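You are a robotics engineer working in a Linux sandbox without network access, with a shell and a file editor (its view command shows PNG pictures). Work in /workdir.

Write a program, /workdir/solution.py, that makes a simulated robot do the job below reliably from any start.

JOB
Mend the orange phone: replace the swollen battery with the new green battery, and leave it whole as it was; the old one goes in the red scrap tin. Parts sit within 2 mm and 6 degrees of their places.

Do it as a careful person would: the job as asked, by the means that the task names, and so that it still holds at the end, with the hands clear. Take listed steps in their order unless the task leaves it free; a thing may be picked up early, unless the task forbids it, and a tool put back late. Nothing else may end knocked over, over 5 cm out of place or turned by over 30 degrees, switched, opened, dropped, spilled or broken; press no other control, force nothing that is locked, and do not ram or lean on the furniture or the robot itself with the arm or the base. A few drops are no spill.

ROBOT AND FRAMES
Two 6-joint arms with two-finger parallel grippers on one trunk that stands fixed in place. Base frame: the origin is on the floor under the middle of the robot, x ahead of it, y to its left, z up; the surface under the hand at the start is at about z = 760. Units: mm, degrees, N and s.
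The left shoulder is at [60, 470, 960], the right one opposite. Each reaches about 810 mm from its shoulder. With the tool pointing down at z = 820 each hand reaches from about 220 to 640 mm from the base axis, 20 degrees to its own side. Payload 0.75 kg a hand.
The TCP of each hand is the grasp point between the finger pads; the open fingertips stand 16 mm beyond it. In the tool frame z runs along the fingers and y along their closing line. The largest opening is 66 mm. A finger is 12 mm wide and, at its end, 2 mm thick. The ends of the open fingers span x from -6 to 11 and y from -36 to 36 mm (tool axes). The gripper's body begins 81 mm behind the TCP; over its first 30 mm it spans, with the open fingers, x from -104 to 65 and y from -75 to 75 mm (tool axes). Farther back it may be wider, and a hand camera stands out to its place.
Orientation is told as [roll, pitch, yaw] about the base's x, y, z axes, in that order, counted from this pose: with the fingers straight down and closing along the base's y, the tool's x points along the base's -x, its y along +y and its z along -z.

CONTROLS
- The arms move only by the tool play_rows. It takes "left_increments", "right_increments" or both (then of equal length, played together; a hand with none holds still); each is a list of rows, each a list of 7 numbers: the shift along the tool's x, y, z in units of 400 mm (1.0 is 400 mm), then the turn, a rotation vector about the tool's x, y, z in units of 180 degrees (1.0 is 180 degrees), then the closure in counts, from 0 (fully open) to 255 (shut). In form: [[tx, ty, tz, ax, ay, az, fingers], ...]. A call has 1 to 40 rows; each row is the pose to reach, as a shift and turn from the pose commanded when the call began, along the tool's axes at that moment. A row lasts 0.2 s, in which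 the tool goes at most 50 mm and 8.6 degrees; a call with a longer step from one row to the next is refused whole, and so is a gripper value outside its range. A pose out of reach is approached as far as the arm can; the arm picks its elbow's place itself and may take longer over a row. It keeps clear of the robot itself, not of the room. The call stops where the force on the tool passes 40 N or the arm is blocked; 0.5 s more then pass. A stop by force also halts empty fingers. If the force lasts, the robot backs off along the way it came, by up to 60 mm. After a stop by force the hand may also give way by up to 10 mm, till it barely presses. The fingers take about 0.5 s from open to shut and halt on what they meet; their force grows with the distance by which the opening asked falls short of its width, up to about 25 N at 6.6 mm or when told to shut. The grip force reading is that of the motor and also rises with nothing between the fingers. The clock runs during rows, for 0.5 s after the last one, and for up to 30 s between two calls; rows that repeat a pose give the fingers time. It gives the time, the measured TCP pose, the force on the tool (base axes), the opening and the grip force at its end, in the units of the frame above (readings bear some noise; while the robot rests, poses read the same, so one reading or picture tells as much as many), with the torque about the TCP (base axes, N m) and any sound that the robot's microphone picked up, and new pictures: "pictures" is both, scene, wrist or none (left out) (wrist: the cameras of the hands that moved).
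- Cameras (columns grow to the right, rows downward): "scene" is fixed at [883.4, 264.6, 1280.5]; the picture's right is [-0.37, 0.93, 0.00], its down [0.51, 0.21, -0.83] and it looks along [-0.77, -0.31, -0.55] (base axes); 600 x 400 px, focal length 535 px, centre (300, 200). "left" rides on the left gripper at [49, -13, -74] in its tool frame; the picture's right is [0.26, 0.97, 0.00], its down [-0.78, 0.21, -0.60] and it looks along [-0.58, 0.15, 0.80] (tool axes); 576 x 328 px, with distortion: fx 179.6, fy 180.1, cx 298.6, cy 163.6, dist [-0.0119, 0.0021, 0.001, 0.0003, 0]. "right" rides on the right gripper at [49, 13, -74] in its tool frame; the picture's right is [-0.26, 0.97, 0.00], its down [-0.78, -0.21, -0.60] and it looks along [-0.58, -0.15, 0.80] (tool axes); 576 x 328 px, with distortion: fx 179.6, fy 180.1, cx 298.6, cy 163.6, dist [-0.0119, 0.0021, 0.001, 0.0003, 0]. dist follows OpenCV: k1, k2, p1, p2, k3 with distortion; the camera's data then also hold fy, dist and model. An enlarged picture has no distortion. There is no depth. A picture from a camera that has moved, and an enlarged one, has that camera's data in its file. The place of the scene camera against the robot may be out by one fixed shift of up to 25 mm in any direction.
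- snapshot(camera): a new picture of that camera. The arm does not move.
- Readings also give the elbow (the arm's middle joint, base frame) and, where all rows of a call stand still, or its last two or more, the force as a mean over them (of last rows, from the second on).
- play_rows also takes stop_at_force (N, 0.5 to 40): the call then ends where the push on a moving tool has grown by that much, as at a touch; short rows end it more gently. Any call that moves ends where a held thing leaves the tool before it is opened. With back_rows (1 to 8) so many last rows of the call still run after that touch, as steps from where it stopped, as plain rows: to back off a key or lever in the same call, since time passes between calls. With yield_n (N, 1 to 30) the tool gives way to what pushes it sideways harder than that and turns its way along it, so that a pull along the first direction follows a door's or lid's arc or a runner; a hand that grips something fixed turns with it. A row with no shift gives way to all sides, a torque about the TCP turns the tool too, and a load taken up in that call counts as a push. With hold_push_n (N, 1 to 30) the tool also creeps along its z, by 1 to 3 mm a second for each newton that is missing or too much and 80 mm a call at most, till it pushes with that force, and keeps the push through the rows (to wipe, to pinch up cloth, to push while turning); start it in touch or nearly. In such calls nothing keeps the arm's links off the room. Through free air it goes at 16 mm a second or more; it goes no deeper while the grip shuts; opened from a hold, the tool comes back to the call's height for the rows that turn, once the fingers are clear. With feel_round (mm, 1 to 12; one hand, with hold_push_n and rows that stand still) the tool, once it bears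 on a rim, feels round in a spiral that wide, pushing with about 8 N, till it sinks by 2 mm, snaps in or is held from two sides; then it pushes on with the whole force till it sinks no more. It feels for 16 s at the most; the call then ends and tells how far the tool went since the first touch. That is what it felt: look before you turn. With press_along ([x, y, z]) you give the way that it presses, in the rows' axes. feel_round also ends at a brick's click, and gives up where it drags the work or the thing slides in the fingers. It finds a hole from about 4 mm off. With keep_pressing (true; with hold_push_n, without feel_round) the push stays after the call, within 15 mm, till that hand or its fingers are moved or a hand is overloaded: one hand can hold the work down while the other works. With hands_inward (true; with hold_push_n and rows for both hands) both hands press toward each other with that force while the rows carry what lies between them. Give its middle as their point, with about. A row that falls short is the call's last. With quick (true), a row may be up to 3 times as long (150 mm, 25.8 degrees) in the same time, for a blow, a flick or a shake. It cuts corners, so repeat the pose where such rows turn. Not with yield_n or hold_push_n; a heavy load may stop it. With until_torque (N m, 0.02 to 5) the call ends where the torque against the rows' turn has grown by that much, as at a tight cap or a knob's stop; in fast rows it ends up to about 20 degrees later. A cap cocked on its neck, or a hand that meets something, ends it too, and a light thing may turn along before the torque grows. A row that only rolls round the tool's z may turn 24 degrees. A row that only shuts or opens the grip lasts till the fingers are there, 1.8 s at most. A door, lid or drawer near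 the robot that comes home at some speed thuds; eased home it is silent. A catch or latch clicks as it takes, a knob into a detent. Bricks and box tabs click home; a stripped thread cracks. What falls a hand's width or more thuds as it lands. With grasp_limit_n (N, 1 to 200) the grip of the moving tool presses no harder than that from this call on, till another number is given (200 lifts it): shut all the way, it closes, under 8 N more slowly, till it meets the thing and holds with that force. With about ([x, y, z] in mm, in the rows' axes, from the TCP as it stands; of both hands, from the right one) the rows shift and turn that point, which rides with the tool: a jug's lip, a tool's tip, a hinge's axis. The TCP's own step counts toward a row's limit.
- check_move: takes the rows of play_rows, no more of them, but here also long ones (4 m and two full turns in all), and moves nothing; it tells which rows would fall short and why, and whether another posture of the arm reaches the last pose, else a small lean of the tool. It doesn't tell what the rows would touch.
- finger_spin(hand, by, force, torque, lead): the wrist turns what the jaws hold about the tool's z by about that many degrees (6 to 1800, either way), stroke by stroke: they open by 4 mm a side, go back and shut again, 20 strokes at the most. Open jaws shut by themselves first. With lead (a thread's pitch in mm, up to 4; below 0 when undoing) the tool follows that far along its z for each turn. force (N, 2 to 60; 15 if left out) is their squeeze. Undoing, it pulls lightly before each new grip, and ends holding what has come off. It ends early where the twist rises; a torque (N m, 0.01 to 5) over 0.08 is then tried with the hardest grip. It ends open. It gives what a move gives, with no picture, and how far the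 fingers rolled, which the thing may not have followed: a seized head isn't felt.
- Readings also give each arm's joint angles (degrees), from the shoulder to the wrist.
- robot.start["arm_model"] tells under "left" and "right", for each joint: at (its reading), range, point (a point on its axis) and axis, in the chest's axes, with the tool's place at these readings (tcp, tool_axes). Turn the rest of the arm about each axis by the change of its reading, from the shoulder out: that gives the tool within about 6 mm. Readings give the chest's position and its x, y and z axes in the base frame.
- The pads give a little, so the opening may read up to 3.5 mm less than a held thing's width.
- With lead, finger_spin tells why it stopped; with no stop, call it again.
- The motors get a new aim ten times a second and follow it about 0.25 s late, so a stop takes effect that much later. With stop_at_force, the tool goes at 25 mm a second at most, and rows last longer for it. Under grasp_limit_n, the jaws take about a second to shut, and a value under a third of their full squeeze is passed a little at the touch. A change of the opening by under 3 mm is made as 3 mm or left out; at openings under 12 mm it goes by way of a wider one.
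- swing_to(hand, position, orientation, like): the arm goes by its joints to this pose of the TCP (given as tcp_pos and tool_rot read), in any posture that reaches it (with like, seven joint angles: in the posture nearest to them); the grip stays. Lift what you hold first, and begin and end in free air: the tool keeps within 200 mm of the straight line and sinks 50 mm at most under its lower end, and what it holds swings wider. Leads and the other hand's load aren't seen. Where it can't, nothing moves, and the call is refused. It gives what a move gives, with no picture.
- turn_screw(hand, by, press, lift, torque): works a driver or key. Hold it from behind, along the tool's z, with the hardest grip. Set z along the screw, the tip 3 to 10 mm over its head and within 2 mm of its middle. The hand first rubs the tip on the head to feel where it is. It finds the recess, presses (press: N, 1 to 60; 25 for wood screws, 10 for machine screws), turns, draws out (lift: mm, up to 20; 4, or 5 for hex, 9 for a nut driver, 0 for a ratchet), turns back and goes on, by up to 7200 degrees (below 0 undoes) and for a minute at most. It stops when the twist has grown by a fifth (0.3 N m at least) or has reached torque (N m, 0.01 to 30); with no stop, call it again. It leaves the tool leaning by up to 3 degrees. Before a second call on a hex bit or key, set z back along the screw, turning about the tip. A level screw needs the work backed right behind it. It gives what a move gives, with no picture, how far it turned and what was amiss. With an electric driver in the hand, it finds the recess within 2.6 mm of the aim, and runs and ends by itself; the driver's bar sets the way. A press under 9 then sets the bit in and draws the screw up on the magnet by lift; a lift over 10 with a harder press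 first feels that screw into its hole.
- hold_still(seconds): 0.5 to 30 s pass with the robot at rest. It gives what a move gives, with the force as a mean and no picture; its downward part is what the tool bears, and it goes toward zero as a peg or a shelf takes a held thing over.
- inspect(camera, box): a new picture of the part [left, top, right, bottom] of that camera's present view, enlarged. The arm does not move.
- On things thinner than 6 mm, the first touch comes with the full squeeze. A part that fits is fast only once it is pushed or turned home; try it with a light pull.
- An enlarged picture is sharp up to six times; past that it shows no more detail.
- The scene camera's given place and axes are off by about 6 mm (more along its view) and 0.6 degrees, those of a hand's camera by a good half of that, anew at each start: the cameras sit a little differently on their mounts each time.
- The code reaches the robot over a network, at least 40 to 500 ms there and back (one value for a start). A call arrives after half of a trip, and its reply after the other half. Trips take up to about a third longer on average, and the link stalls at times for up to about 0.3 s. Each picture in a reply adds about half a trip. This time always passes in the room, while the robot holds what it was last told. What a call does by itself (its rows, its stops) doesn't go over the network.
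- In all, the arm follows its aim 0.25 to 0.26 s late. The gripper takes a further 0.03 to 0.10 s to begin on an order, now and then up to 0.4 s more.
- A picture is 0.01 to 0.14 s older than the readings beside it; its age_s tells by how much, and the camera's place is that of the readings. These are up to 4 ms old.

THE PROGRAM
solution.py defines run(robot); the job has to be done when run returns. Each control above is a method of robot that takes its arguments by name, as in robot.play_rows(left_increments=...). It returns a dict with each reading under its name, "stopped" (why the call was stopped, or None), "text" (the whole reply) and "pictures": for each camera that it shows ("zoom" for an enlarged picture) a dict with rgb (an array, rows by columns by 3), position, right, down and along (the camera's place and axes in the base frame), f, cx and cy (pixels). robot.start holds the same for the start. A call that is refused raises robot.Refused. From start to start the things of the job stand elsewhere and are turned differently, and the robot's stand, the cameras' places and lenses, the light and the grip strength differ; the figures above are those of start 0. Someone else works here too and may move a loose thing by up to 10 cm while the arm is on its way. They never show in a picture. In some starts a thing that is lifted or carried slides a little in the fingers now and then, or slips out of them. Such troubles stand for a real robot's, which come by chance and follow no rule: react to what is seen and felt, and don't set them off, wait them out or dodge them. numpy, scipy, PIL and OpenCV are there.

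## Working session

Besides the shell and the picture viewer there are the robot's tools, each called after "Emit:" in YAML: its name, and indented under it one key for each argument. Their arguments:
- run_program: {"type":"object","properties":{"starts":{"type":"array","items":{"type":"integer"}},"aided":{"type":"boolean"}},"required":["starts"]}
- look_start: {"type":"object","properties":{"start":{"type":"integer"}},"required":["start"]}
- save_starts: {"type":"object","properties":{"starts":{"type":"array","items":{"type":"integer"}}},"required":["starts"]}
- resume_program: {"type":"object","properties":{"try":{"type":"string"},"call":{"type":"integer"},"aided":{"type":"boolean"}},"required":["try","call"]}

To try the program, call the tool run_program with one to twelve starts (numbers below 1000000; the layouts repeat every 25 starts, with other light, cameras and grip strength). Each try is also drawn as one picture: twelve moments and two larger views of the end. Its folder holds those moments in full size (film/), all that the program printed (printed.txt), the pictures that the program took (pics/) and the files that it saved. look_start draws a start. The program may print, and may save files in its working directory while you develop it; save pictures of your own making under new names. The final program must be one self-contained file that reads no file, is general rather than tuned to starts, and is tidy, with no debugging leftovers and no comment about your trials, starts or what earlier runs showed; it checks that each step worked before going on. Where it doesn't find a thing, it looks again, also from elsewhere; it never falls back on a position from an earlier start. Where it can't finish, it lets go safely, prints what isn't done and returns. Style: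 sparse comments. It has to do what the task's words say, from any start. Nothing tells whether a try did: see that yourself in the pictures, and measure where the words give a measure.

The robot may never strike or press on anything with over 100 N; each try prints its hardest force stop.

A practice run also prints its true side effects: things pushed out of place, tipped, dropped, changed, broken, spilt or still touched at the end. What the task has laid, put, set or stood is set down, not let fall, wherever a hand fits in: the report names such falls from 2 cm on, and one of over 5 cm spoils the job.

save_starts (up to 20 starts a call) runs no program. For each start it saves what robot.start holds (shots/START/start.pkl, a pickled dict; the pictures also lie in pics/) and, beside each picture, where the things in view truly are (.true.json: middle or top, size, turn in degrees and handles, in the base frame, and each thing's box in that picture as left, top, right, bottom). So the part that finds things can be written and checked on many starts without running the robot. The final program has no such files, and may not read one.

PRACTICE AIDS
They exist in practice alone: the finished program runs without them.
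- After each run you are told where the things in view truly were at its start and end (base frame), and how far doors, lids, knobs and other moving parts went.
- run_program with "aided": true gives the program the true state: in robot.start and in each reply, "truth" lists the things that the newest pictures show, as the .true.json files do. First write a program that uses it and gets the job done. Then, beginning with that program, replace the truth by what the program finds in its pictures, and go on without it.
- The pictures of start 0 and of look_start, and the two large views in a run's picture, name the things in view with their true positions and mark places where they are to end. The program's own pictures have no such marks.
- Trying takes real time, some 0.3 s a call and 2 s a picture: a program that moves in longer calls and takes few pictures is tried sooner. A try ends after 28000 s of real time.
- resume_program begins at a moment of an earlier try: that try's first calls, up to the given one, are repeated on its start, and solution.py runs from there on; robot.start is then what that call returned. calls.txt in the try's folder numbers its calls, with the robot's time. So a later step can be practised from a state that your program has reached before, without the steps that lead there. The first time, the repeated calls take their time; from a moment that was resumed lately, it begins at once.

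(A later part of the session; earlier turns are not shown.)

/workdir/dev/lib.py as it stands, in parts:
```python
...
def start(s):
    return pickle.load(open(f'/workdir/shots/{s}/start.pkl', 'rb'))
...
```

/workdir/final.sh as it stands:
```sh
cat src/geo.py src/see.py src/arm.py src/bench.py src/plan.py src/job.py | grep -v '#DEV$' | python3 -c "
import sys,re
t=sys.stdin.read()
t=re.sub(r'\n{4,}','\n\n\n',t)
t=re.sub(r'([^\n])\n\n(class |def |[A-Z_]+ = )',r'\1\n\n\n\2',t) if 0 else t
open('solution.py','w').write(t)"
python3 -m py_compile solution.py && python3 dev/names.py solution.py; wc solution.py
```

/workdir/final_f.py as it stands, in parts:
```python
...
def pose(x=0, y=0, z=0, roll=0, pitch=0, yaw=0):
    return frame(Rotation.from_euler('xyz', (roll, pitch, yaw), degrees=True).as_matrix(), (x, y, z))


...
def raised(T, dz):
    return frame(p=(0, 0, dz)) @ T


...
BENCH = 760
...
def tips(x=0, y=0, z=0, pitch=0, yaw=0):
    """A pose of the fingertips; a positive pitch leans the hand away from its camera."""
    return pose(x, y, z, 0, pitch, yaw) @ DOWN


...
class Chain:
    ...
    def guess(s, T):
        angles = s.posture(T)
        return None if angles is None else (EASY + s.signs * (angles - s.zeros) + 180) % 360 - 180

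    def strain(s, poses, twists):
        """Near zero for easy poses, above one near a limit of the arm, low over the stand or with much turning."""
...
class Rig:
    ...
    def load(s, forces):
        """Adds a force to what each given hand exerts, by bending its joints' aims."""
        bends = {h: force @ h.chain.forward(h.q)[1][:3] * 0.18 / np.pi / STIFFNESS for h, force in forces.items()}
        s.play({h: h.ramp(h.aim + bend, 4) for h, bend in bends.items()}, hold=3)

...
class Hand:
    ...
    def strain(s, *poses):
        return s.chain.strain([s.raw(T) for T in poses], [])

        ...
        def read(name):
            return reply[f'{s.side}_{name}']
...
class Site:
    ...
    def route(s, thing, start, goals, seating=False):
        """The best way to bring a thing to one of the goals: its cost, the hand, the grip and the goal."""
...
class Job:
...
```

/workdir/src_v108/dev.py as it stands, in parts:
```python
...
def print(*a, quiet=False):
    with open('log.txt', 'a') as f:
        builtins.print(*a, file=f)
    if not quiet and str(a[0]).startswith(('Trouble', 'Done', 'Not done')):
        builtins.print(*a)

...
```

Emit:
resume_program:
  try: "111_start285"
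  call: 305
  aided: true

```text
start 285: the program ran to its end; ended at 556 s after 57 calls; force stops 0; side effects: rp new is still touched; picture: runs/114_start285/film.png
truly, at the start (base frame, mm): orange phone middle [422.0, 70.0, 767.0], turned -136.0 degrees; new green battery middle [393.0, -68.0, 779.0], turned -70.0 degrees; orange battery door middle [411.0, 81.0, 772.0], turned -136.0 degrees; red scrap tin top [433.0, 219.0, 764.0], turned -81.0 degrees; red scrap tin middle [433.0, 219.0, 771.0], turned -81.0 degrees; battery rest middle [393.0, -68.0, 768.0], turned -70.0 degrees; scrap tray middle [610.0, 210.0, 775.0], turned -87.0 degrees; scrap circuit board middle [607.0, 267.0, 765.0], turned -87.0 degrees; scrap circuit board middle [610.0, 211.0, 765.0], turned -87.0 degrees; scrap circuit board middle [613.0, 155.0, 765.0], turned -87.0 degrees; flat screwdriver middle [612.0, -74.0, 765.0], turned 4.0 degrees; star screwdriver middle [612.0, -102.0, 765.0], turned 1.0 degrees; cross-head screwdriver middle [612.0, -130.0, 765.0], turned -2.0 degrees; plastic pry tool middle [610.0, -35.0, 762.0], turned 2.0 degrees
truly, at the end (base frame, mm): orange phone middle [339.0, 53.0, 767.0], turned 165.0 degrees; new green battery middle [345.0, 63.0, 796.0], turned 165.0 degrees; orange battery door middle [435.0, 75.0, 762.0], turned 176.0 degrees; swollen battery middle [437.0, 218.0, 767.0], turned 99.0 degrees; red scrap tin top [433.0, 219.0, 764.0], turned -81.0 degrees; battery rest middle [393.0, -68.0, 768.0], turned -70.0 degrees; red scrap tin middle [433.0, 219.0, 771.0], turned -81.0 degrees; plastic pry tool middle [610.0, -35.0, 762.0], turned 2.0 degrees; flat screwdriver middle [612.0, -74.0, 765.0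], turned 4.0 degrees; scrap tray middle [610.0, 210.0, 775.0], turned -87.0 degrees; star screwdriver middle [612.0, -102.0, 765.0], turned 1.0 degrees; cross-head screwdriver middle [612.0, -130.0, 765.0], turned -2.0 degrees; scrap circuit board middle [607.0, 267.0, 765.0], turned -87.0 degrees; cleaning brush middle [620.0, -195.0, 768.0], turned 0.0 degrees; small steel dish middle [650.0, -275.0, 774.0], turned -90.0 degrees; black test lead middle [660.0, -382.0, 765.0]
catches -1
   truth: phone [342, 55, 767] y254 t0 | new [345, 64, 769] y254 t0 | door [435, 75, 762] y266 t0 | old [437, 218, 767] y189 t0
   pull 0.1 [ 0.6 -1.9 -2.5] 3.15 at [346.1 63.7 777.6] holder [331.7 24.4 761.5] [ 1.3 2.2 24.1] -1

4 777.5] lag [-3.5 -2.2  8.1] F [-3.   2.4  7. ] q [ 47.6  34.8  95.3  24.7  41.2 110.8] aim [-0.5  1.2 -0.5  0.3 -0.2 -0.8] open 32.9 ['heard: pop']
```

```bash
cd /workdir && sh final.sh && cmp solution.py runs/111_start285/solution.py && cmp solution.py final_f.py && echo identical
```

```text
undefined []
unused ['_', '__init__', 'run']
attrs never read []
attrs unknown []
 1641  9685 74503 solution.py
identical
```

Emit:
run_program:
  starts: [290,291,292,293,294,295,296,297,298,299,300,301]

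```text
start 290: the program ran to its end; ended at 420 s after 310 calls; force stops 0; side effects: none; picture: runs/115_start290/film.png
truly, at the start (base frame, mm): orange phone middle [348.0, 165.0, 767.0], turned -75.0 degrees; new green battery middle [305.0, 15.0, 779.0], turned -112.0 degrees; orange battery door middle [334.0, 161.0, 772.0], turned -75.0 degrees; red scrap tin top [388.0, 311.0, 764.0], turned -89.0 degrees; battery rest middle [305.0, 15.0, 768.0], turned -112.0 degrees; flat screwdriver middle [562.0, -24.0, 765.0], turned 4.0 degrees; star screwdriver middle [562.0, -52.0, 765.0], turned 1.0 degrees; cross-head screwdriver middle [562.0, -80.0, 765.0], turned -2.0 degrees; red scrap tin middle [388.0, 311.0, 771.0], turned -89.0 degrees; plastic pry tool middle [560.0, 15.0, 762.0], turned 2.0 degrees; cleaning brush middle [570.0, -145.0, 768.0], turned 0.0 degrees; scrap circuit board middle [563.0, 205.0, 765.0], turned -87.0 degrees; scrap circuit board middle [557.0, 317.0, 765.0], turned -87.0 degrees; scrap tray middle [560.0, 260.0, 775.0], turned -87.0 degrees; scrap circuit board middle [560.0, 261.0, 765.0], turned -87.0 degrees; small steel dish middle [600.0, -225.0, 774.0], turned -90.0 degrees
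truly, at the end (base frame, mm): orange phone middle [349.0, 168.0, 767.0], turned -75.0 degrees; orange battery door middle [334.0, 164.0, 772.0], turned -75.0 degrees; swollen battery middle [393.0, 313.0, 767.0], turned 92.0 degrees; red scrap tin top [388.0, 311.0, 764.0], turned -89.0 degrees; red scrap tin middle [388.0, 311.0, 771.0], turned -89.0 degrees; scrap circuit board middle [557.0, 317.0, 765.0], turned -87.0 degrees; scrap tray middle [560.0, 260.0, 775.0], turned -87.0 degrees; scrap circuit board middle [560.0, 261.0, 765.0], turned -87.0 degrees; black test lead plug middle [545.0, -424.0, 797.0], turned -90.0 degrees; scrap circuit board middle [563.0, 205.0, 765.0], turned -87.0 degrees; battery rest middle [305.0, 15.0, 768.0], turned -112.0 degrees; red test lead plug middle [545.0, -456.0, 797.0], turned -90.0 degrees; cleaning brush middle [570.0, -145.0, 768.0], turned 0.0 degrees; small steel dish middle [600.0, -225.0, 774.0], turned -90.0 degrees; black test lead middle [610.0, -332.0, 765.0]; cross-head screwdriver middle [562.0, -80.0, 765.0], turned -2.0 degrees
truly, parts that move: multimeter dial turns from 0 (shut) to 100 (open) degrees: 0 at the start, 0 to 0 on the way, 0 at the end; kitchen scale tare button slides from 0 (shut) to 2 (open) mm: -0 at the start, -0 to -0 on the way, -0 at the end
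Done.

start 291: the program ran to its end; ended at 357 s after 249 calls; force stops 0; side effects: none; picture: runs/115_start291/film.png
truly, at the start (base frame, mm): orange phone middle [467.0, 67.0, 767.0], turned -94.0 degrees; new green battery middle [444.0, -80.0, 779.0], turned -80.0 degrees; orange battery door middle [452.0, 68.0, 772.0], turned -94.0 degrees; red scrap tin top [519.0, 204.0, 764.0], turned 116.0 degrees; battery rest middle [444.0, -80.0, 768.0], turned -80.0 degrees; red scrap tin middle [519.0, 204.0, 771.0], turned 116.0 degrees; scrap circuit board middle [707.0, 267.0, 765.0], turned -87.0 degrees; scrap tray middle [710.0, 210.0, 775.0], turned -87.0 degrees; scrap circuit board middle [710.0, 211.0, 765.0], turned -87.0 degrees; scrap circuit board middle [713.0, 155.0, 765.0], turned -87.0 degrees; flat screwdriver middle [712.0, -74.0, 765.0], turned 4.0 degrees; star screwdriver middle [712.0, -102.0, 765.0], turned 1.0 degrees; cross-head screwdriver middle [712.0, -130.0, 765.0], turned -2.0 degrees; plastic pry tool middle [710.0, -35.0, 762.0], turned 2.0 degrees; cleaning brush middle [720.0, -195.0, 768.0], turned 0.0 degrees
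truly, at the end (base frame, mm): orange phone middle [413.0, 41.0, 767.0], turned 167.0 degrees; new green battery middle [415.0, 51.0, 769.0], turned 167.0 degrees; orange battery door middle [590.0, 18.0, 762.0], turned 175.0 degrees; swollen battery middle [521.0, 204.0, 767.0], turned 176.0 degrees; red scrap tin top [520.0, 204.0, 764.0], turned 115.0 degrees; battery rest middle [444.0, -80.0, 768.0], turned -80.0 degrees; red scrap tin middle [520.0, 204.0, 771.0], turned 115.0 degrees; scrap circuit board middle [707.0, 267.0, 765.0], turned -87.0 degrees; scrap tray middle [710.0, 210.0, 775.0], turned -87.0 degrees; scrap circuit board middle [710.0, 211.0, 765.0], turned -87.0 degrees; scrap circuit board middle [713.0, 155.0, 765.0], turned -87.0 degrees
truly, parts that move: kitchen scale tare button slides from 0 (shut) to 2 (open) mm: -0 at the start, -0 to -0 on the way, -0 at the end
Trouble: the left hand cannot reach there
Trouble: found no way to carry the door
Trouble: found no way to carry the door
Trouble: found no way to carry the door
Trouble: found no way to carry the door
Trouble: found no way to carry the door
Trouble: found no way to carry the door
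Trouble: found no way to carry the door
Trouble: found no way to carry the door
Trouble: found no way to carry the door
Trouble: found no way to carry the door
Trouble: found no way to carry the door
Trouble: found no way to carry the door
Trouble: found no way to carry the door
Trouble: found no way to carry the door
Trouble: found no way to carry the door
Trouble: found no way to carry the door
Trouble: found no way to carry the door
Not done: refit the door, put the phone back

start 292: the program ran to its end; ended at 411 s after 299 calls; force stops 0; side effects: none; picture: runs/115_start292/film.png
truly, at the start (base frame, mm): orange phone middle [372.0, 79.0, 767.0], turned -100.0 degrees; new green battery middle [433.0, -54.0, 779.0], turned -62.0 degrees; orange battery door middle [357.0, 82.0, 772.0], turned -100.0 degrees; red scrap tin top [379.0, 195.0, 764.0], turned -78.0 degrees; battery rest middle [433.0, -54.0, 768.0], turned -62.0 degrees; red scrap tin middle [379.0, 195.0, 771.0], turned -78.0 degrees; star screwdriver middle [612.0, -102.0, 765.0], turned 1.0 degrees; flat screwdriver middle [612.0, -74.0, 765.0], turned 4.0 degrees; scrap circuit board middle [607.0, 267.0, 765.0], turned -87.0 degrees; cross-head screwdriver middle [612.0, -130.0, 765.0], turned -2.0 degrees; scrap tray middle [610.0, 210.0, 775.0], turned -87.0 degrees; plastic pry tool middle [610.0, -35.0, 762.0], turned 2.0 degrees; cleaning brush middle [620.0, -195.0, 768.0], turned 0.0 degrees; scrap circuit board middle [613.0, 155.0, 765.0], turned -87.0 degrees; small steel dish middle [650.0, -275.0, 774.0], turned -90.0 degrees
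truly, at the end (base frame, mm): orange phone middle [373.0, 77.0, 767.0], turned -101.0 degrees; orange battery door middle [358.0, 80.0, 772.0], turned -101.0 degrees; swollen battery middle [378.0, 195.0, 767.0], turned 102.0 degrees; red scrap tin top [379.0, 195.0, 764.0], turned -78.0 degrees; red scrap tin middle [379.0, 195.0, 771.0], turned -78.0 degrees; cleaning brush middle [620.0, -195.0, 768.0], turned 0.0 degrees; battery rest middle [433.0, -54.0, 768.0], turned -62.0 degrees; cross-head screwdriver middle [612.0, -130.0, 765.0], turned -2.0 degrees; scrap circuit board middle [607.0, 267.0, 765.0], turned -87.0 degrees; star screwdriver middle [612.0, -102.0, 765.0], turned 1.0 degrees; scrap tray middle [610.0, 210.0, 775.0], turned -87.0 degrees; small steel dish middle [650.0, -275.0, 774.0], turned -90.0 degrees; scrap circuit board middle [610.0, 211.0, 765.0], turned -87.0 degrees; flat screwdriver middle [612.0, -74.0, 765.0], turned 4.0 degrees; scrap circuit board middle [613.0, 155.0, 765.0], turned -87.0 degrees; lid middle [780.0, -275.0, 878.0], turned -90.0 degrees
truly, parts that move: kitchen scale tare button slides from 0 (shut) to 2 (open) mm: -0 at the start, -0 to -0 on the way, -0 at the end
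Done.

start 293: the program ran to its end; ended at 407 s after 292 calls; force stops 0; side effects: none; picture: runs/115_start293/film.png
truly, at the start (base frame, mm): orange phone middle [418.0, 41.0, 767.0], turned -95.0 degrees; new green battery middle [375.0, -51.0, 779.0], turned -112.0 degrees; orange battery door middle [403.0, 42.0, 772.0], turned -95.0 degrees; red scrap tin top [432.0, 189.0, 764.0], turned 138.0 degrees; red scrap tin middle [432.0, 189.0, 771.0], turned 138.0 degrees; battery rest middle [375.0, -51.0, 768.0], turned -112.0 degrees; scrap tray middle [610.0, 210.0, 775.0], turned -87.0 degrees; scrap circuit board middle [610.0, 211.0, 765.0], turned -87.0 degrees; scrap circuit board middle [607.0, 267.0, 765.0], turned -87.0 degrees; scrap circuit board middle [613.0, 155.0, 765.0], turned -87.0 degrees; flat screwdriver middle [612.0, -74.0, 765.0], turned 4.0 degrees; star screwdriver middle [612.0, -102.0, 765.0], turned 1.0 degrees; cross-head screwdriver middle [612.0, -130.0, 765.0], turned -2.0 degrees; plastic pry tool middle [610.0, -35.0, 762.0], turned 2.0 degrees
truly, at the end (base frame, mm): orange phone middle [419.0, 40.0, 767.0], turned -94.0 degrees; orange battery door middle [404.0, 41.0, 772.0], turned -95.0 degrees; swollen battery middle [434.0, 188.0, 767.0], turned 109.0 degrees; red scrap tin top [432.0, 189.0, 764.0], turned 138.0 degrees; red scrap tin middle [432.0, 189.0, 771.0], turned 138.0 degrees; battery rest middle [375.0, -51.0, 768.0], turned -112.0 degrees; scrap tray middle [610.0, 210.0, 775.0], turned -87.0 degrees; scrap circuit board middle [610.0, 211.0, 765.0], turned -87.0 degrees; scrap circuit board middle [607.0, 267.0, 765.0], turned -87.0 degrees; cleaning brush middle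 [620.0, -195.0, 768.0], turned 0.0 degrees; scrap circuit board middle [613.0, 155.0, 765.0], turned -87.0 degrees; cross-head screwdriver middle [612.0, -130.0, 765.0], turned -2.0 degrees; black test lead plug middle [595.0, -474.0, 797.0], turned -90.0 degrees; small steel dish middle [650.0, -275.0, 774.0], turned -90.0 degrees; flat screwdriver middle [612.0, -74.0, 765.0], turned 4.0 degrees; black test lead middle [660.0, -382.0, 765.0]
truly, parts that move: kitchen scale tare button slides from 0 (shut) to 2 (open) mm: -0 at the start, -0 to -0 on the way, -0 at the end; multimeter dial turns from 0 (shut) to 100 (open) degrees: 0 at the start, 0 to 0 on the way, 0 at the end
Done.

start 294: the program ran to its end; ended at 359 s after 289 calls; force stops 0; side effects: none; picture: runs/115_start294/film.png
truly, at the start (base frame, mm): orange phone middle [437.0, 65.0, 767.0], turned -109.0 degrees; new green battery middle [431.0, -64.0, 779.0], turned -97.0 degrees; orange battery door middle [423.0, 70.0, 772.0], turned -109.0 degrees; red scrap tin top [424.0, 198.0, 764.0], turned -81.0 degrees; battery rest middle [431.0, -64.0, 768.0], turned -97.0 degrees; red scrap tin middle [424.0, 198.0, 771.0], turned -81.0 degrees; star screwdriver middle [612.0, -102.0, 765.0], turned 1.0 degrees; flat screwdriver middle [612.0, -74.0, 765.0], turned 4.0 degrees; cross-head screwdriver middle [612.0, -130.0, 765.0], turned -2.0 degrees; plastic pry tool middle [610.0, -35.0, 762.0], turned 2.0 degrees; cleaning brush middle [620.0, -195.0, 768.0], turned 0.0 degrees; scrap tray middle [610.0, 210.0, 775.0], turned -87.0 degrees; scrap circuit board middle [610.0, 211.0, 765.0], turned -87.0 degrees; scrap circuit board middle [607.0, 267.0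, 765.0], turned -87.0 degrees; scrap circuit board middle [613.0, 155.0, 765.0], turned -87.0 degrees; small steel dish middle [650.0, -275.0, 774.0], turned -90.0 degrees
truly, at the end (base frame, mm): orange phone middle [439.0, 63.0, 767.0], turned -109.0 degrees; orange battery door middle [424.0, 68.0, 772.0], turned -109.0 degrees; swollen battery middle [427.0, 197.0, 767.0], turned 99.0 degrees; red scrap tin top [424.0, 198.0, 764.0], turned -81.0 degrees; red scrap tin middle [424.0, 198.0, 771.0], turned -81.0 degrees; battery rest middle [431.0, -64.0, 768.0], turned -97.0 degrees; scrap circuit board middle [607.0, 267.0, 765.0], turned -87.0 degrees; scrap tray middle [610.0, 210.0, 775.0], turned -87.0 degrees; scrap circuit board middle [610.0, 211.0, 765.0], turned -87.0 degrees; cleaning brush middle [620.0, -195.0, 768.0], turned 0.0 degrees; cross-head screwdriver middle [612.0, -130.0, 765.0], turned -2.0 degrees; black test lead plug middle [595.0, -474.0, 797.0], turned -90.0 degrees; scrap circuit board middle [613.0, 155.0, 765.0], turned -87.0 degrees; star screwdriver middle [612.0, -102.0, 765.0], turned 1.0 degrees; small steel dish middle [650.0, -275.0, 774.0], turned -90.0 degrees; flat screwdriver middle [612.0, -74.0, 765.0], turned 4.0 degrees
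truly, parts that move: kitchen scale tare button slides from 0 (shut) to 2 (open) mm: -0 at the start, -0 to -0 on the way, -0 at the end; multimeter dial turns from 0 (shut) to 100 (open) degrees: 0 at the start, 0 to 0 on the way, 0 at the end
Done.

start 295: the program ran to its end; ended at 432 s after 299 calls; force stops 0; side effects: none; picture: runs/115_start295/film.png
truly, at the start (base frame, mm): orange phone middle [355.0, 20.0, 767.0], turned -85.0 degrees; new green battery middle [418.0, -71.0, 779.0], turned -119.0 degrees; orange battery door middle [340.0, 19.0, 772.0], turned -85.0 degrees; red scrap tin top [395.0, 124.0, 764.0], turned -169.0 degrees; battery rest middle [418.0, -71.0, 768.0], turned -119.0 degrees; red scrap tin middle [395.0, 124.0, 771.0], turned -169.0 degrees; scrap circuit board middle [607.0, 267.0, 765.0], turned -87.0 degrees; scrap tray middle [610.0, 210.0, 775.0], turned -87.0 degrees; scrap circuit board middle [610.0, 211.0, 765.0], turned -87.0 degrees; cross-head screwdriver middle [612.0, -130.0, 765.0], turned -2.0 degrees; scrap circuit board middle [613.0, 155.0, 765.0], turned -87.0 degrees; star screwdriver middle [612.0, -102.0, 765.0], turned 1.0 degrees; flat screwdriver middle [612.0, -74.0, 765.0], turned 4.0 degrees; cleaning brush middle [620.0, -195.0, 768.0], turned 0.0 degrees; plastic pry tool middle [610.0, -35.0, 762.0], turned 2.0 degrees; small steel dish middle [650.0, -275.0, 774.0], turned -90.0 degrees
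truly, at the end (base frame, mm): orange phone middle [355.0, 21.0, 767.0], turned -85.0 degrees; orange battery door middle [340.0, 19.0, 772.0], turned -85.0 degrees; swollen battery middle [395.0, 122.0, 767.0], turned 102.0 degrees; red scrap tin top [395.0, 124.0, 764.0], turned -169.0 degrees; red scrap tin middle [395.0, 124.0, 771.0], turned -169.0 degrees; battery rest middle [418.0, -71.0, 768.0], turned -119.0 degrees; cleaning brush middle [620.0, -195.0, 768.0], turned 0.0 degrees; scrap tray middle [610.0, 210.0, 775.0], turned -87.0 degrees; scrap circuit board middle [610.0, 211.0, 765.0], turned -87.0 degrees; black test lead plug middle [595.0, -474.0, 797.0], turned -90.0 degrees; scrap circuit board middle [613.0, 155.0, 765.0], turned -87.0 degrees; small steel dish middle [650.0, -275.0, 774.0], turned -90.0 degrees; red test lead plug middle [595.0, -506.0, 797.0], turned -90.0 degrees; black test lead middle [660.0, -382.0, 765.0]; multimeter dial middle [648.0, -490.0, 794.0], turned to 0.0 degrees (shut 0.0, open 100.0); plastic pry tool middle [610.0, -35.0, 762.0], turned 2.0 degrees
truly, parts that move: kitchen scale tare button slides from 0 (shut) to 2 (open) mm: -0 at the start, -0 to -0 on the way, -0 at the end; multimeter dial turns from 0 (shut) to 100 (open) degrees: 0 at the start, 0 to 0 on the way, 0 at the end
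Trouble: stopped in row 22 (left hand): the held thing left the tool; the commanded pose is now the measured one
Trouble: stopped in row 16 (left hand): the held thing left the tool; the commanded pose is now the measured one
Done.

start 296: the program ran to its end; ended at 419 s after 324 calls; force stops 0; side effects: none; picture: runs/115_start296/film.png
truly, at the start (base frame, mm): orange phone middle [339.0, 81.0, 767.0], turned -77.0 degrees; new green battery middle [319.0, -72.0, 779.0], turned -94.0 degrees; orange battery door middle [324.0, 78.0, 772.0], turned -77.0 degrees; red scrap tin top [461.0, 185.0, 764.0], turned -89.0 degrees; battery rest middle [319.0, -72.0, 768.0], turned -94.0 degrees; star screwdriver middle [612.0, -102.0, 765.0], turned 1.0 degrees; flat screwdriver middle [612.0, -74.0, 765.0], turned 4.0 degrees; red scrap tin middle [461.0, 185.0, 771.0], turned -89.0 degrees; cross-head screwdriver middle [612.0, -130.0, 765.0], turned -2.0 degrees; plastic pry tool middle [610.0, -35.0, 762.0], turned 2.0 degrees; cleaning brush middle [620.0, -195.0, 768.0], turned 0.0 degrees; scrap circuit board middle [607.0, 267.0, 765.0], turned -87.0 degrees; scrap tray middle [610.0, 210.0, 775.0], turned -87.0 degrees; scrap circuit board middle [610.0, 211.0, 765.0], turned -87.0 degrees; scrap circuit board middle [613.0, 155.0, 765.0], turned -87.0 degrees; small steel dish middle [650.0, -275.0, 774.0], turned -90.0 degrees
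truly, at the end (base frame, mm): orange phone middle [340.0, 80.0, 767.0], turned -77.0 degrees; orange battery door middle [325.0, 76.0, 771.0], turned -76.0 degrees; swollen battery middle [463.0, 185.0, 767.0], turned 121.0 degrees; red scrap tin top [461.0, 185.0, 764.0], turned -89.0 degrees; battery rest middle [319.0, -72.0, 768.0], turned -94.0 degrees; red scrap tin middle [461.0, 185.0, 771.0], turned -89.0 degrees; cross-head screwdriver middle [612.0, -130.0, 765.0], turned -2.0 degrees; scrap tray middle [610.0, 210.0, 775.0], turned -87.0 degrees; scrap circuit board middle [610.0, 211.0, 765.0], turned -87.0 degrees; scrap circuit board middle [607.0, 267.0, 765.0], turned -87.0 degrees; cleaning brush middle [620.0, -195.0, 768.0], turned 0.0 degrees; star screwdriver middle [612.0, -102.0, 765.0], turned 1.0 degrees; scrap circuit board middle [613.0, 155.0, 765.0], turned -87.0 degrees; flat screwdriver middle [612.0, -74.0, 765.0], turned 4.0 degrees; small steel dish middle [650.0, -275.0, 774.0], turned -90.0 degrees; black test lead middle [660.0, -382.0, 765.0]
Done.

start 297: the program ran to its end; ended at 476 s after 385 calls; force stops 0; side effects: none; picture: runs/115_start297/film.png
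truly, at the start (base frame, mm): orange phone middle [314.0, 23.0, 767.0], turned -89.0 degrees; new green battery middle [426.0, -74.0, 779.0], turned -91.0 degrees; orange battery door middle [299.0, 22.0, 772.0], turned -89.0 degrees; red scrap tin top [324.0, 136.0, 764.0], turned 31.0 degrees; battery rest middle [426.0, -74.0, 768.0], turned -91.0 degrees; red scrap tin middle [324.0, 136.0, 771.0], turned 31.0 degrees; star screwdriver middle [562.0, -102.0, 765.0], turned 1.0 degrees; flat screwdriver middle [562.0, -74.0, 765.0], turned 4.0 degrees; cross-head screwdriver middle [562.0, -130.0, 765.0], turned -2.0 degrees; plastic pry tool middle [560.0, -35.0, 762.0], turned 2.0 degrees; cleaning brush middle [570.0, -195.0, 768.0], turned 0.0 degrees; scrap circuit board middle [563.0, 155.0, 765.0], turned -87.0 degrees; scrap tray middle [560.0, 210.0, 775.0], turned -87.0 degrees; scrap circuit board middle [560.0, 211.0, 765.0], turned -87.0 degrees; scrap circuit board middle [557.0, 267.0, 765.0], turned -87.0 degrees; small steel dish middle [600.0, -275.0, 774.0], turned -90.0 degrees
truly, at the end (base frame, mm): orange phone middle [315.0, 23.0, 767.0], turned -89.0 degrees; orange battery door middle [299.0, 23.0, 772.0], turned -88.0 degrees; swollen battery middle [325.0, 135.0, 767.0], turned 121.0 degrees; red scrap tin top [324.0, 136.0, 764.0], turned 31.0 degrees; red scrap tin middle [324.0, 136.0, 771.0], turned 31.0 degrees; cleaning brush middle [570.0, -195.0, 768.0], turned 0.0 degrees; scrap tray middle [560.0, 210.0, 775.0], turned -87.0 degrees; cross-head screwdriver middle [562.0, -130.0, 765.0], turned -2.0 degrees; scrap circuit board middle [560.0, 211.0, 765.0], turned -87.0 degrees; scrap circuit board middle [557.0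, 267.0, 765.0], turned -87.0 degrees; battery rest middle [426.0, -74.0, 768.0], turned -91.0 degrees; star screwdriver middle [562.0, -102.0, 765.0], turned 1.0 degrees; scrap circuit board middle [563.0, 155.0, 765.0], turned -87.0 degrees; small steel dish middle [600.0, -275.0, 774.0], turned -90.0 degrees; lid middle [730.0, -275.0, 878.0], turned -90.0 degrees; flat screwdriver middle [562.0, -74.0, 765.0], turned 4.0 degrees
truly, parts that move: kitchen scale tare button slides from 0 (shut) to 2 (open) mm: -0 at the start, -0 to -0 on the way, -0 at the end
Trouble: stopped in row 6 (left hand): the held thing left the tool; the commanded pose is now the measured one
Done.

start 298: the program ran to its end; ended at 677 s after 408 calls; force stops 0; side effects: none; picture: runs/115_start298/film.png
truly, at the start (base frame, mm): orange phone middle [454.0, 95.0, 767.0], turned -79.0 degrees; new green battery middle [479.0, -75.0, 779.0], turned -75.0 degrees; orange battery door middle [439.0, 92.0, 772.0], turned -79.0 degrees; red scrap tin top [456.0, 226.0, 764.0], turned -96.0 degrees; red scrap tin middle [456.0, 226.0, 771.0], turned -96.0 degrees; battery rest middle [479.0, -75.0, 768.0], turned -75.0 degrees; scrap tray middle [710.0, 210.0, 775.0], turned -87.0 degrees; scrap circuit board middle [707.0, 267.0, 765.0], turned -87.0 degrees; scrap circuit board middle [710.0, 211.0, 765.0], turned -87.0 degrees; scrap circuit board middle [713.0, 155.0, 765.0], turned -87.0 degrees
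truly, at the end (base frame, mm): orange phone middle [455.0, 94.0, 767.0], turned -79.0 degrees; orange battery door middle [440.0, 91.0, 772.0], turned -79.0 degrees; swollen battery middle [459.0, 226.0, 767.0], turned 114.0 degrees; red scrap tin top [456.0, 226.0, 764.0], turned -96.0 degrees; red scrap tin middle [456.0, 226.0, 771.0], turned -96.0 degrees; battery rest middle [479.0, -75.0, 768.0], turned -75.0 degrees
truly, parts that move: kitchen scale tare button slides from 0 (shut) to 2 (open) mm: -0 at the start, -0 to -0 on the way, -0 at the end
Trouble: the door did not come loose
Trouble: the phone is not where it was
Done.

start 299: the program ran to its end; ended at 414 s after 300 calls; force stops 0; side effects: none; picture: runs/115_start299/film.png
truly, at the start (base frame, mm): orange phone middle [350.0, -36.0, 767.0], turned -90.0 degrees; new green battery middle [488.0, 154.0, 779.0], turned -86.0 degrees; orange battery door middle [335.0, -36.0, 772.0], turned -90.0 degrees; red scrap tin top [361.0, 150.0, 764.0], turned -170.0 degrees; red scrap tin middle [361.0, 150.0, 771.0], turned -170.0 degrees; battery rest middle [488.0, 154.0, 768.0], turned -86.0 degrees; cross-head screwdriver middle [612.0, -30.0, 765.0], turned -2.0 degrees; cleaning brush middle [620.0, -95.0, 768.0], turned 0.0 degrees; flat screwdriver middle [612.0, 26.0, 765.0], turned 4.0 degrees; plastic pry tool middle [610.0, 65.0, 762.0], turned 2.0 degrees; star screwdriver middle [612.0, -2.0, 765.0], turned 1.0 degrees; scrap circuit board middle [613.0, 255.0, 765.0], turned -87.0 degrees; small steel dish middle [650.0, -175.0, 774.0], turned -90.0 degrees; scrap tray middle [610.0, 310.0, 775.0], turned -87.0 degrees; scrap circuit board middle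 [610.0, 311.0, 765.0], turned -87.0 degrees
truly, at the end (base frame, mm): orange phone middle [355.0, -29.0, 767.0], turned -90.0 degrees; orange battery door middle [339.0, -29.0, 772.0], turned -90.0 degrees; swollen battery middle [362.0, 150.0, 767.0], turned 101.0 degrees; red scrap tin top [361.0, 150.0, 764.0], turned -170.0 degrees; red scrap tin middle [361.0, 150.0, 771.0], turned -170.0 degrees; battery rest middle [488.0, 154.0, 768.0], turned -86.0 degrees; red test lead plug middle [595.0, -406.0, 797.0], turned -90.0 degrees; scrap tray middle [610.0, 310.0, 775.0], turned -87.0 degrees; scrap circuit board middle [610.0, 311.0, 765.0], turned -87.0 degrees; scrap circuit board middle [613.0, 255.0, 765.0], turned -87.0 degrees; scrap circuit board middle [607.0, 367.0, 765.0], turned -87.0 degrees; multimeter dial middle [648.0, -390.0, 794.0], turned to 0.0 degrees (shut 0.0, open 100.0); cleaning brush middle [620.0, -95.0, 768.0], turned 0.0 degrees; black test lead middle [660.0, -282.0, 765.0]; multimeter middle [650.0, -390.0, 775.0], turned -90.0 degrees; small steel dish middle [650.0, -175.0, 774.0], turned -90.0 degrees
truly, parts that move: multimeter dial turns from 0 (shut) to 100 (open) degrees: 0 at the start, 0 to 0 on the way, 0 at the end; kitchen scale tare button slides from 0 (shut) to 2 (open) mm: -0 at the start, -0 to -0 on the way, -0 at the end
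Done.

start 300: the program ran to its end; ended at 393 s after 329 calls; force stops 0; side effects: none; picture: runs/115_start300/film.png
truly, at the start (base frame, mm): orange phone middle [422.0, 54.0, 767.0], turned -109.0 degrees; new green battery middle [419.0, -75.0, 779.0], turned -59.0 degrees; orange battery door middle [408.0, 59.0, 772.0], turned -109.0 degrees; red scrap tin top [437.0, 191.0, 764.0], turned -97.0 degrees; battery rest middle [419.0, -75.0, 768.0], turned -59.0 degrees; red scrap tin middle [437.0, 191.0, 771.0], turned -97.0 degrees; scrap circuit board middle [607.0, 267.0, 765.0], turned -87.0 degrees; scrap tray middle [610.0, 210.0, 775.0], turned -87.0 degrees; scrap circuit board middle [610.0, 211.0, 765.0], turned -87.0 degrees; scrap circuit board middle [613.0, 155.0, 765.0], turned -87.0 degrees; star screwdriver middle [612.0, -102.0, 765.0], turned 1.0 degrees; cross-head screwdriver middle [612.0, -130.0, 765.0], turned -2.0 degrees; flat screwdriver middle [612.0, -74.0, 765.0], turned 4.0 degrees; plastic pry tool middle [610.0, -35.0, 762.0], turned 2.0 degrees; cleaning brush middle [620.0, -195.0, 768.0], turned 0.0 degrees; small steel dish middle [650.0, -275.0, 774.0], turned -90.0 degrees
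truly, at the end (base frame, mm): orange phone middle [423.0, 52.0, 767.0], turned -109.0 degrees; orange battery door middle [408.0, 57.0, 772.0], turned -109.0 degrees; swollen battery middle [436.0, 190.0, 767.0], turned 113.0 degrees; red scrap tin top [437.0, 191.0, 764.0], turned -97.0 degrees; red scrap tin middle [437.0, 191.0, 771.0], turned -97.0 degrees; battery rest middle [419.0, -75.0, 768.0], turned -59.0 degrees; cleaning brush middle [620.0, -195.0, 768.0], turned 0.0 degrees; cross-head screwdriver middle [612.0, -130.0, 765.0], turned -2.0 degrees; black test lead plug middle [595.0, -474.0, 797.0], turned -90.0 degrees; star screwdriver middle [612.0, -102.0, 765.0], turned 1.0 degrees; small steel dish middle [650.0, -275.0, 774.0], turned -90.0 degrees; red test lead plug middle [595.0, -506.0, 797.0], turned -90.0 degrees; flat screwdriver middle [612.0, -74.0, 765.0], turned 4.0 degrees; black test lead middle [660.0, -382.0, 765.0]; scrap tray middle [610.0, 210.0, 775.0], turned -87.0 degrees; scrap circuit board middle [610.0, 211.0, 765.0], turned -87.0 degrees
truly, parts that move: multimeter dial turns from 0 (shut) to 100 (open) degrees: 0 at the start, 0 to 0 on the way, 0 at the end; kitchen scale tare button slides from 0 (shut) to 2 (open) mm: -0 at the start, -0 to -0 on the way, -0 at the end
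Done.

start 301: the program ran to its end; ended at 399 s after 312 calls; force stops 0; side effects: none; picture: runs/115_start301/film.png
truly, at the start (base frame, mm): orange phone middle [401.0, 52.0, 767.0], turned -93.0 degrees; new green battery middle [378.0, -91.0, 779.0], turned -107.0 degrees; orange battery door middle [386.0, 52.0, 772.0], turned -93.0 degrees; red scrap tin top [416.0, 177.0, 764.0], turned 42.0 degrees; battery rest middle [378.0, -91.0, 768.0], turned -107.0 degrees; red scrap tin middle [416.0, 177.0, 771.0], turned 42.0 degrees; flat screwdriver middle [662.0, -74.0, 765.0], turned 4.0 degrees; star screwdriver middle [662.0, -102.0, 765.0], turned 1.0 degrees; cross-head screwdriver middle [662.0, -130.0, 765.0], turned -2.0 degrees; plastic pry tool middle [660.0, -35.0, 762.0], turned 2.0 degrees; cleaning brush middle [670.0, -195.0, 768.0], turned 0.0 degrees; scrap circuit board middle [663.0, 155.0, 765.0], turned -87.0 degrees; scrap tray middle [660.0, 210.0, 775.0], turned -87.0 degrees; scrap circuit board middle [660.0, 211.0, 765.0], turned -87.0 degrees; scrap circuit board middle [657.0, 267.0, 765.0], turned -87.0 degrees
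truly, at the end (base frame, mm): orange phone middle [402.0, 52.0, 767.0], turned -93.0 degrees; orange battery door middle [386.0, 53.0, 772.0], turned -93.0 degrees; swollen battery middle [418.0, 175.0, 767.0], turned 133.0 degrees; red scrap tin top [416.0, 177.0, 764.0], turned 42.0 degrees; battery rest middle [378.0, -91.0, 768.0], turned -107.0 degrees; red scrap tin middle [416.0, 177.0, 771.0], turned 42.0 degrees; cleaning brush middle [670.0, -195.0, 768.0], turned 0.0 degrees; cross-head screwdriver middle [662.0, -130.0, 765.0], turned -2.0 degrees; black test lead plug middle [645.0, -474.0, 797.0], turned -90.0 degrees; star screwdriver middle [662.0, -102.0, 765.0], turned 1.0 degrees
truly, parts that move: kitchen scale tare button slides from 0 (shut) to 2 (open) mm: -0 at the start, -0 to -0 on the way, -0 at the end
Trouble: the door lies elsewhere
Done.
```

View /workdir/runs/115_start291/film.png

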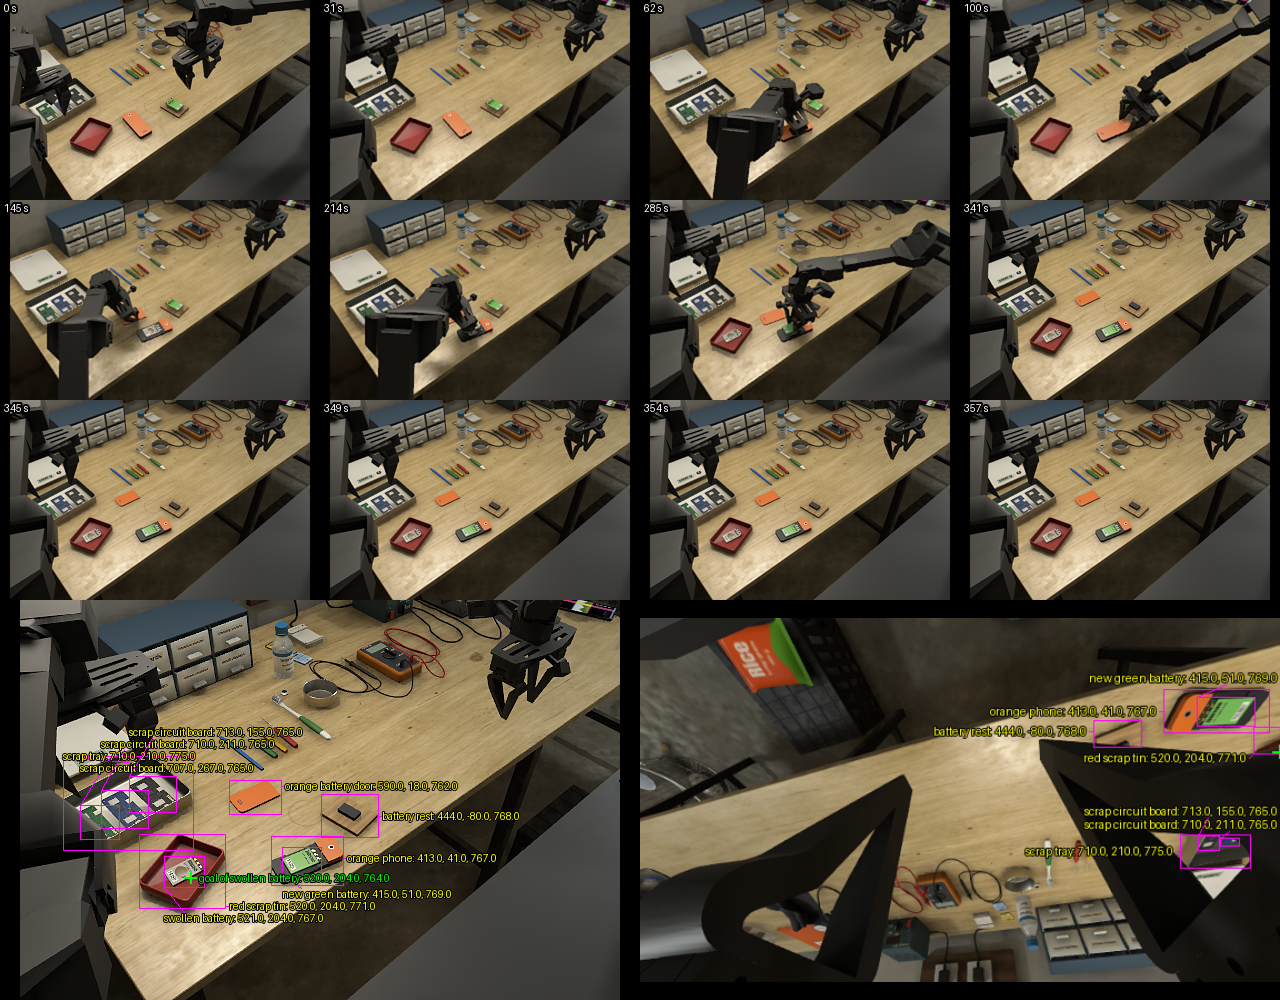

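```bash
cd /workdir && tail -30 runs/115_start291/calls.txt | tr '\n' ';'; echo; ls runs/115_start291/pics | grep png | tail -30 | tr '\n' ' '; ls dev; ls shots | tr '\n' ' '
```

```text
220 306.6 s inspect;221 308.5 s play_rows;222 310.3 s play_rows;223 312.4 s play_rows;224 314.0 s play_rows;225 315.8 s play_rows;226 316.0 s inspect;227 322.8 s play_rows;228 323.0 s snapshot;229 328.9 s play_rows;230 329.2 s snapshot;231 329.7 s inspect;232 335.1 s play_rows;233 335.3 s snapshot;234 336.7 s snapshot;235 338.1 s snapshot;236 339.4 s snapshot;237 340.8 s snapshot;238 342.1 s snapshot;239 343.5 s snapshot;240 344.8 s snapshot;241 346.2 s snapshot;242 347.5 s snapshot;243 348.9 s snapshot;244 350.2 s snapshot;245 351.6 s snapshot;246 352.9 s snapshot;247 354.3 s snapshot;248 355.6 s snapshot;249 356.9 s snapshot;
211_zoom.png 214_zoom.png 218_zoom.png 221_zoom.png 224_right.png 225_zoom.png 233_zoom.png 247_zoom.png 254_zoom.png 260_zoom.png 263_scene.png 265_left.png 266_zoom.png 268_scene.png 269_scene.png 270_scene.png 271_scene.png 272_scene.png 273_scene.png 274_scene.png 275_scene.png 276_scene.png 277_scene.png 278_scene.png 279_scene.png 280_scene.png 281_scene.png 282_scene.png 283_scene.png 284_scene.png arm.py
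base.py
brief.sh
e1.py
e2.py
e3.py
e4.py
ends.sh
hand.py
harness.py
kin.py
lib.py
load.py
looks.py
mj.py
mont.py
names.py
probe.py
shut.pkl
slides.py
sub.py
t1.py
t2.py
t3.py
t4.py
vis.py
0 1 10 1002 1009 1015 1024 1027 1034 1040 1049 1052 1059 1065 1074 1077 1084 1090 1099 11 1102 1109 1115 1140 12 13 14 15 16 17 18 187 19 2 20 2000 2001 2003 2004 2005 2006 2007 2008 2010 2011 2012 2013 2014 2016 2017 2018 2019 2020 2021 2023 203 21 22 220 23 24 240 25 254 26 27 28 285 29 3 30 31 32 33 34 35 36 37 38 39 4 40 41 42 43 44 45 46 47 48 49 5 50 51 52 53 54 55 56 57 58 59 6 60 61 62 63 7 8 9 
```

Emit:
save_starts:
  starts: [291]

```text
shots/291: start.pkl, pics/000_scene.true.json, pics/000_right.true.json, pics/000_left.true.json
```

```bash
cd /workdir && cp -r src src_v115 && cat dev/sub.py && cat > /tmp/reach.py <<'E'
import pickle,sys
exec(open('/workdir/final_f.py').read())
np.set_printoptions(suppress=True,precision=1,linewidth=200)
class R: pass
r=R(); r.start=pickle.load(open('/workdir/shots/16/start.pkl','rb'))
job=Job(r); site=job.site
for h in job.hands: print(h.chain.point[1],h.chain.links,h.chain.wrist,h.chain.range.T)
for yaw in (-95,-50,0):
    print('door heading',yaw)
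    for x in range(480,661,20):
        print(x,' '.join('%5.1f'%site.route(site.door,pose(x,y,BENCH,yaw=yaw)@pose(15),[pose(x,y,BENCH,yaw=yaw)@pose(15)])[0] for y in range(-240,241,40)))
for p in (-20,-30,-40):
    print('lean',p)
    for x in range(560,721,20):
        row=[]
        for y in range(-240,241,40):
            c=[]
            for h in job.hands:
                a=np.degrees(np.arctan2(y-h.chain.point[1][1],x-h.chain.point[1][0]))
                T=tips(x,y,BENCH+5,p,a); c.append(h.strain(T,raised(T,45),raised(T,-12)))
            row.append(min(c))
        print(x,' '.join('%5.1f'%c for c in row))
h=job.hands[0]
for x in range(480,600,10):
    print(x,h.chain.guess(tips(x,0,BENCH+2,0,90)),h.chain.guess(tips(x,0,BENCH+2,20,90)))
E
python3 /tmp/reach.py
```

```text
def sub(path, old, new, count=1):
    path='/workdir/src/'+path+'.py'
    s=open(path).read()
    assert old in s, (path, old)
    open(path,'w').write(s.replace(old,new,count))
def between(path, a, b, new):
    path='/workdir/src/'+path+'.py'
    s=open(path).read()
    i=s.index(a); j=s.index(b,i+1) if b else len(s)
    open(path,'w').write(s[:i]+new+s[j:])
[ 60.  469.9 960. ] [305.8 300. ] [  -4.6    0.  -215.7] [[-175. -104.    2. -175. -105. -175.]
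 [ 175.   70.  178.  175.  126.  175.]]
[  60.  -470.1  960. ] [305.8 300. ] [  -4.5    0.1 -215.7] [[-175. -104.    2. -175. -105. -175.]
 [ 175.   70.  178.  175.  126.  175.]]
door heading -95
480   0.0   0.1   0.2   0.4   0.9   1.2   1.7   8.9  10.1   1.2   0.1   0.1   0.1
500   0.1   0.1   0.3   0.6   1.1   1.5   2.0   9.3   8.0   1.2   0.1   0.1   0.1
520   0.1   0.3   0.5   1.1   1.3   1.8   2.5   4.6   2.5   0.3   0.1   0.1   0.0
540   0.3   0.4   0.9   1.3   1.7   2.2   3.5   2.9   1.1   0.5   0.2   0.1   0.0
560   0.4   0.8   1.3   1.6   2.1   3.0   inf   inf   2.0   1.1   0.5   0.2   0.1
580   0.8   1.3   1.6   2.0   2.8   4.2   inf   inf   inf   2.0   1.1   0.5   0.2
600   1.4   1.7   2.1   2.8   4.2   inf   inf   inf   inf   inf   2.2   1.3   0.7
620   1.9   2.4   3.0   4.4   inf   inf   inf   inf   inf   inf   inf   inf   1.8
640   2.9   4.0   inf   inf   inf   inf   inf   inf   inf   inf   inf   inf   inf
660   inf   inf   inf   inf   inf   inf   inf   inf   inf   inf   inf   inf   inf
door heading -50
480   0.0   0.0   0.0   0.2   0.9   3.2   2.0   5.8  19.1   5.2   0.7   0.7   0.6
500   0.0   0.0   0.1   0.5   1.8   3.5   2.6   3.9   8.7   5.2   0.7   0.6   0.6
520   0.0   0.0   0.3   1.0   inf   inf   3.3   3.5   2.7   2.0   0.7   0.6   0.6
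540   0.0   0.1   0.6   2.1   inf   inf   3.4   2.7   1.6   1.1   0.7   0.6   0.5
560   0.1   0.4   1.3   inf   inf   inf   inf   2.6   1.6   1.1   0.7   0.6   0.5
580   0.3   0.9   inf   inf   inf   inf   inf   3.1   1.8   1.1   0.8   0.6   0.5
600   0.8   2.0   inf   inf   inf   inf   inf   3.8   2.3   1.3   0.8   0.6   0.5
620   1.7   inf   inf   inf   inf   inf   inf   4.6   3.1   1.8   1.1   0.7   0.5
640   inf   inf   inf   inf   inf   inf   inf   inf   3.9   2.6   1.5   0.9   0.6
660   inf   inf   inf   inf   inf   inf   inf   inf   inf   3.5   2.4   1.5   1.0
door heading 0
480   0.3   0.2   0.2   0.2   0.2   0.5   5.8   2.8   2.3   2.1   0.3   0.2   0.3
500   0.4   0.3   0.3   0.2   0.3   0.8   5.5   1.4   0.9   0.6   0.3   0.3   0.4
520   0.4   0.4   0.3   0.3   0.4   0.9  10.1   0.9   0.4   0.3   0.3   0.4   0.4
540   0.5   0.4   0.4   0.4   0.6   1.4   3.6   1.4   0.6   0.4   0.4   0.4   0.5
560   0.5   0.5   0.4   0.5   0.9   2.2   inf   2.1   0.9   0.5   0.4   0.5   0.5
580   0.5   0.5   0.5   0.7   1.4   3.3   inf   3.3   1.4   0.7   0.5   0.5   0.5
600   0.6   0.5   0.6   1.0   2.2   inf   inf   inf   2.2   1.0   0.6   0.5   0.6
620   0.6   0.7   0.9   1.7   3.3   inf   inf   inf   3.3   1.7   0.9   0.6   0.6
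640   0.8   0.9   1.5   2.8   inf   inf   inf   inf   inf   2.8   1.5   0.9   0.8
660   1.1   1.5   2.5   3.9   inf   inf   inf   inf   inf   3.9   2.5   1.5   1.1
lean -20
560   0.0   0.0   0.0   0.1   0.6   inf   inf   inf   0.6   0.1   0.0   0.0   0.0
580   0.0   0.0   0.1   0.4   1.5   inf   inf   inf   1.5   0.4   0.1   0.0   0.0
600   0.0   0.0   0.3   1.1   inf   inf   inf   inf   inf   1.1   0.3   0.0   0.0
620   0.1   0.3   0.9   inf   inf   inf   inf   inf   inf   inf   0.9   0.3   0.1
640   0.3   0.9   2.2   inf   inf   inf   inf   inf   inf   inf   2.2   0.9   0.3
660   1.0   2.3   inf   inf   inf   inf   inf   inf   inf   inf   inf   2.3   1.0
680   inf   inf   inf   inf   inf   inf   inf   inf   inf   inf   inf   inf   inf
700   inf   inf   inf   inf   inf   inf   inf   inf   inf   inf   inf   inf   inf
720   inf   inf   inf   inf   inf   inf   inf   inf   inf   inf   inf   inf   inf
lean -30
560   0.0   0.0   0.0   0.0   0.1   0.5   2.0   0.5   0.1   0.0   0.0   0.0   0.0
580   0.0   0.0   0.0   0.0   0.3   1.2   inf   1.2   0.3   0.0   0.0   0.0   0.0
600   0.0   0.0   0.0   0.2   0.8   inf   inf   inf   0.8   0.2   0.0   0.0   0.0
620   0.0   0.0   0.1   0.6   1.7   inf   inf   inf   1.7   0.5   0.1   0.0   0.0
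640   0.0   0.1   0.5   1.3   inf   inf   inf   inf   inf   1.3   0.5   0.1   0.0
660   0.2   0.5   1.2   inf   inf   inf   inf   inf   inf   inf   1.2   0.5   0.2
680   0.6   1.3   inf   inf   inf   inf   inf   inf   inf   inf   inf   1.3   0.6
700   1.5   inf   inf   inf   inf   inf   inf   inf   inf   inf   inf   inf   1.5
720   inf   inf   inf   inf   inf   inf   inf   inf   inf   inf   inf   inf   inf
lean -40
560   inf   inf   inf   inf   inf   0.1   0.7   0.1   inf   inf   inf   inf   inf
580   inf   inf   inf   inf   inf   0.4   1.4   0.4   inf   inf   inf   inf   inf
600   inf   inf   inf   inf   0.2   0.9   inf   0.8   0.2   inf   inf   inf   inf
620   inf   inf   inf   0.2   0.6   1.7   inf   1.7   0.6   0.2   inf   inf   inf
640   inf   inf   0.1   0.4   1.2   inf   inf   inf   1.2   0.4   0.1   inf   inf
660   inf   0.1   0.4   1.0   inf   inf   inf   inf   inf   1.0   0.4   0.1   inf
680   0.2   0.4   1.0   2.1   inf   inf   inf   inf   inf   2.1   1.0   0.4   0.2
700   0.5   1.0   2.1   inf   inf   inf   inf   inf   inf   inf   2.1   1.0   0.5
720   1.2   2.2   inf   inf   inf   inf   inf   inf   inf   inf   inf   2.2   1.2
480 None [ 43.   60.1  48.3  17.   58.8 125.7]
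490 None [ 42.3  62.4  43.6  16.8  61.3 125.8]
500 None [ 41.7  65.1  38.1  16.5  64.1 126. ]
510 None [ 41.   68.6  31.1  16.2  67.7 126.5]
520 None [ 40.4  74.4  19.4  15.8  73.5 127.6]
530 None None
540 None None
550 None None
560 None None
570 None None
580 None None
590 None None
```

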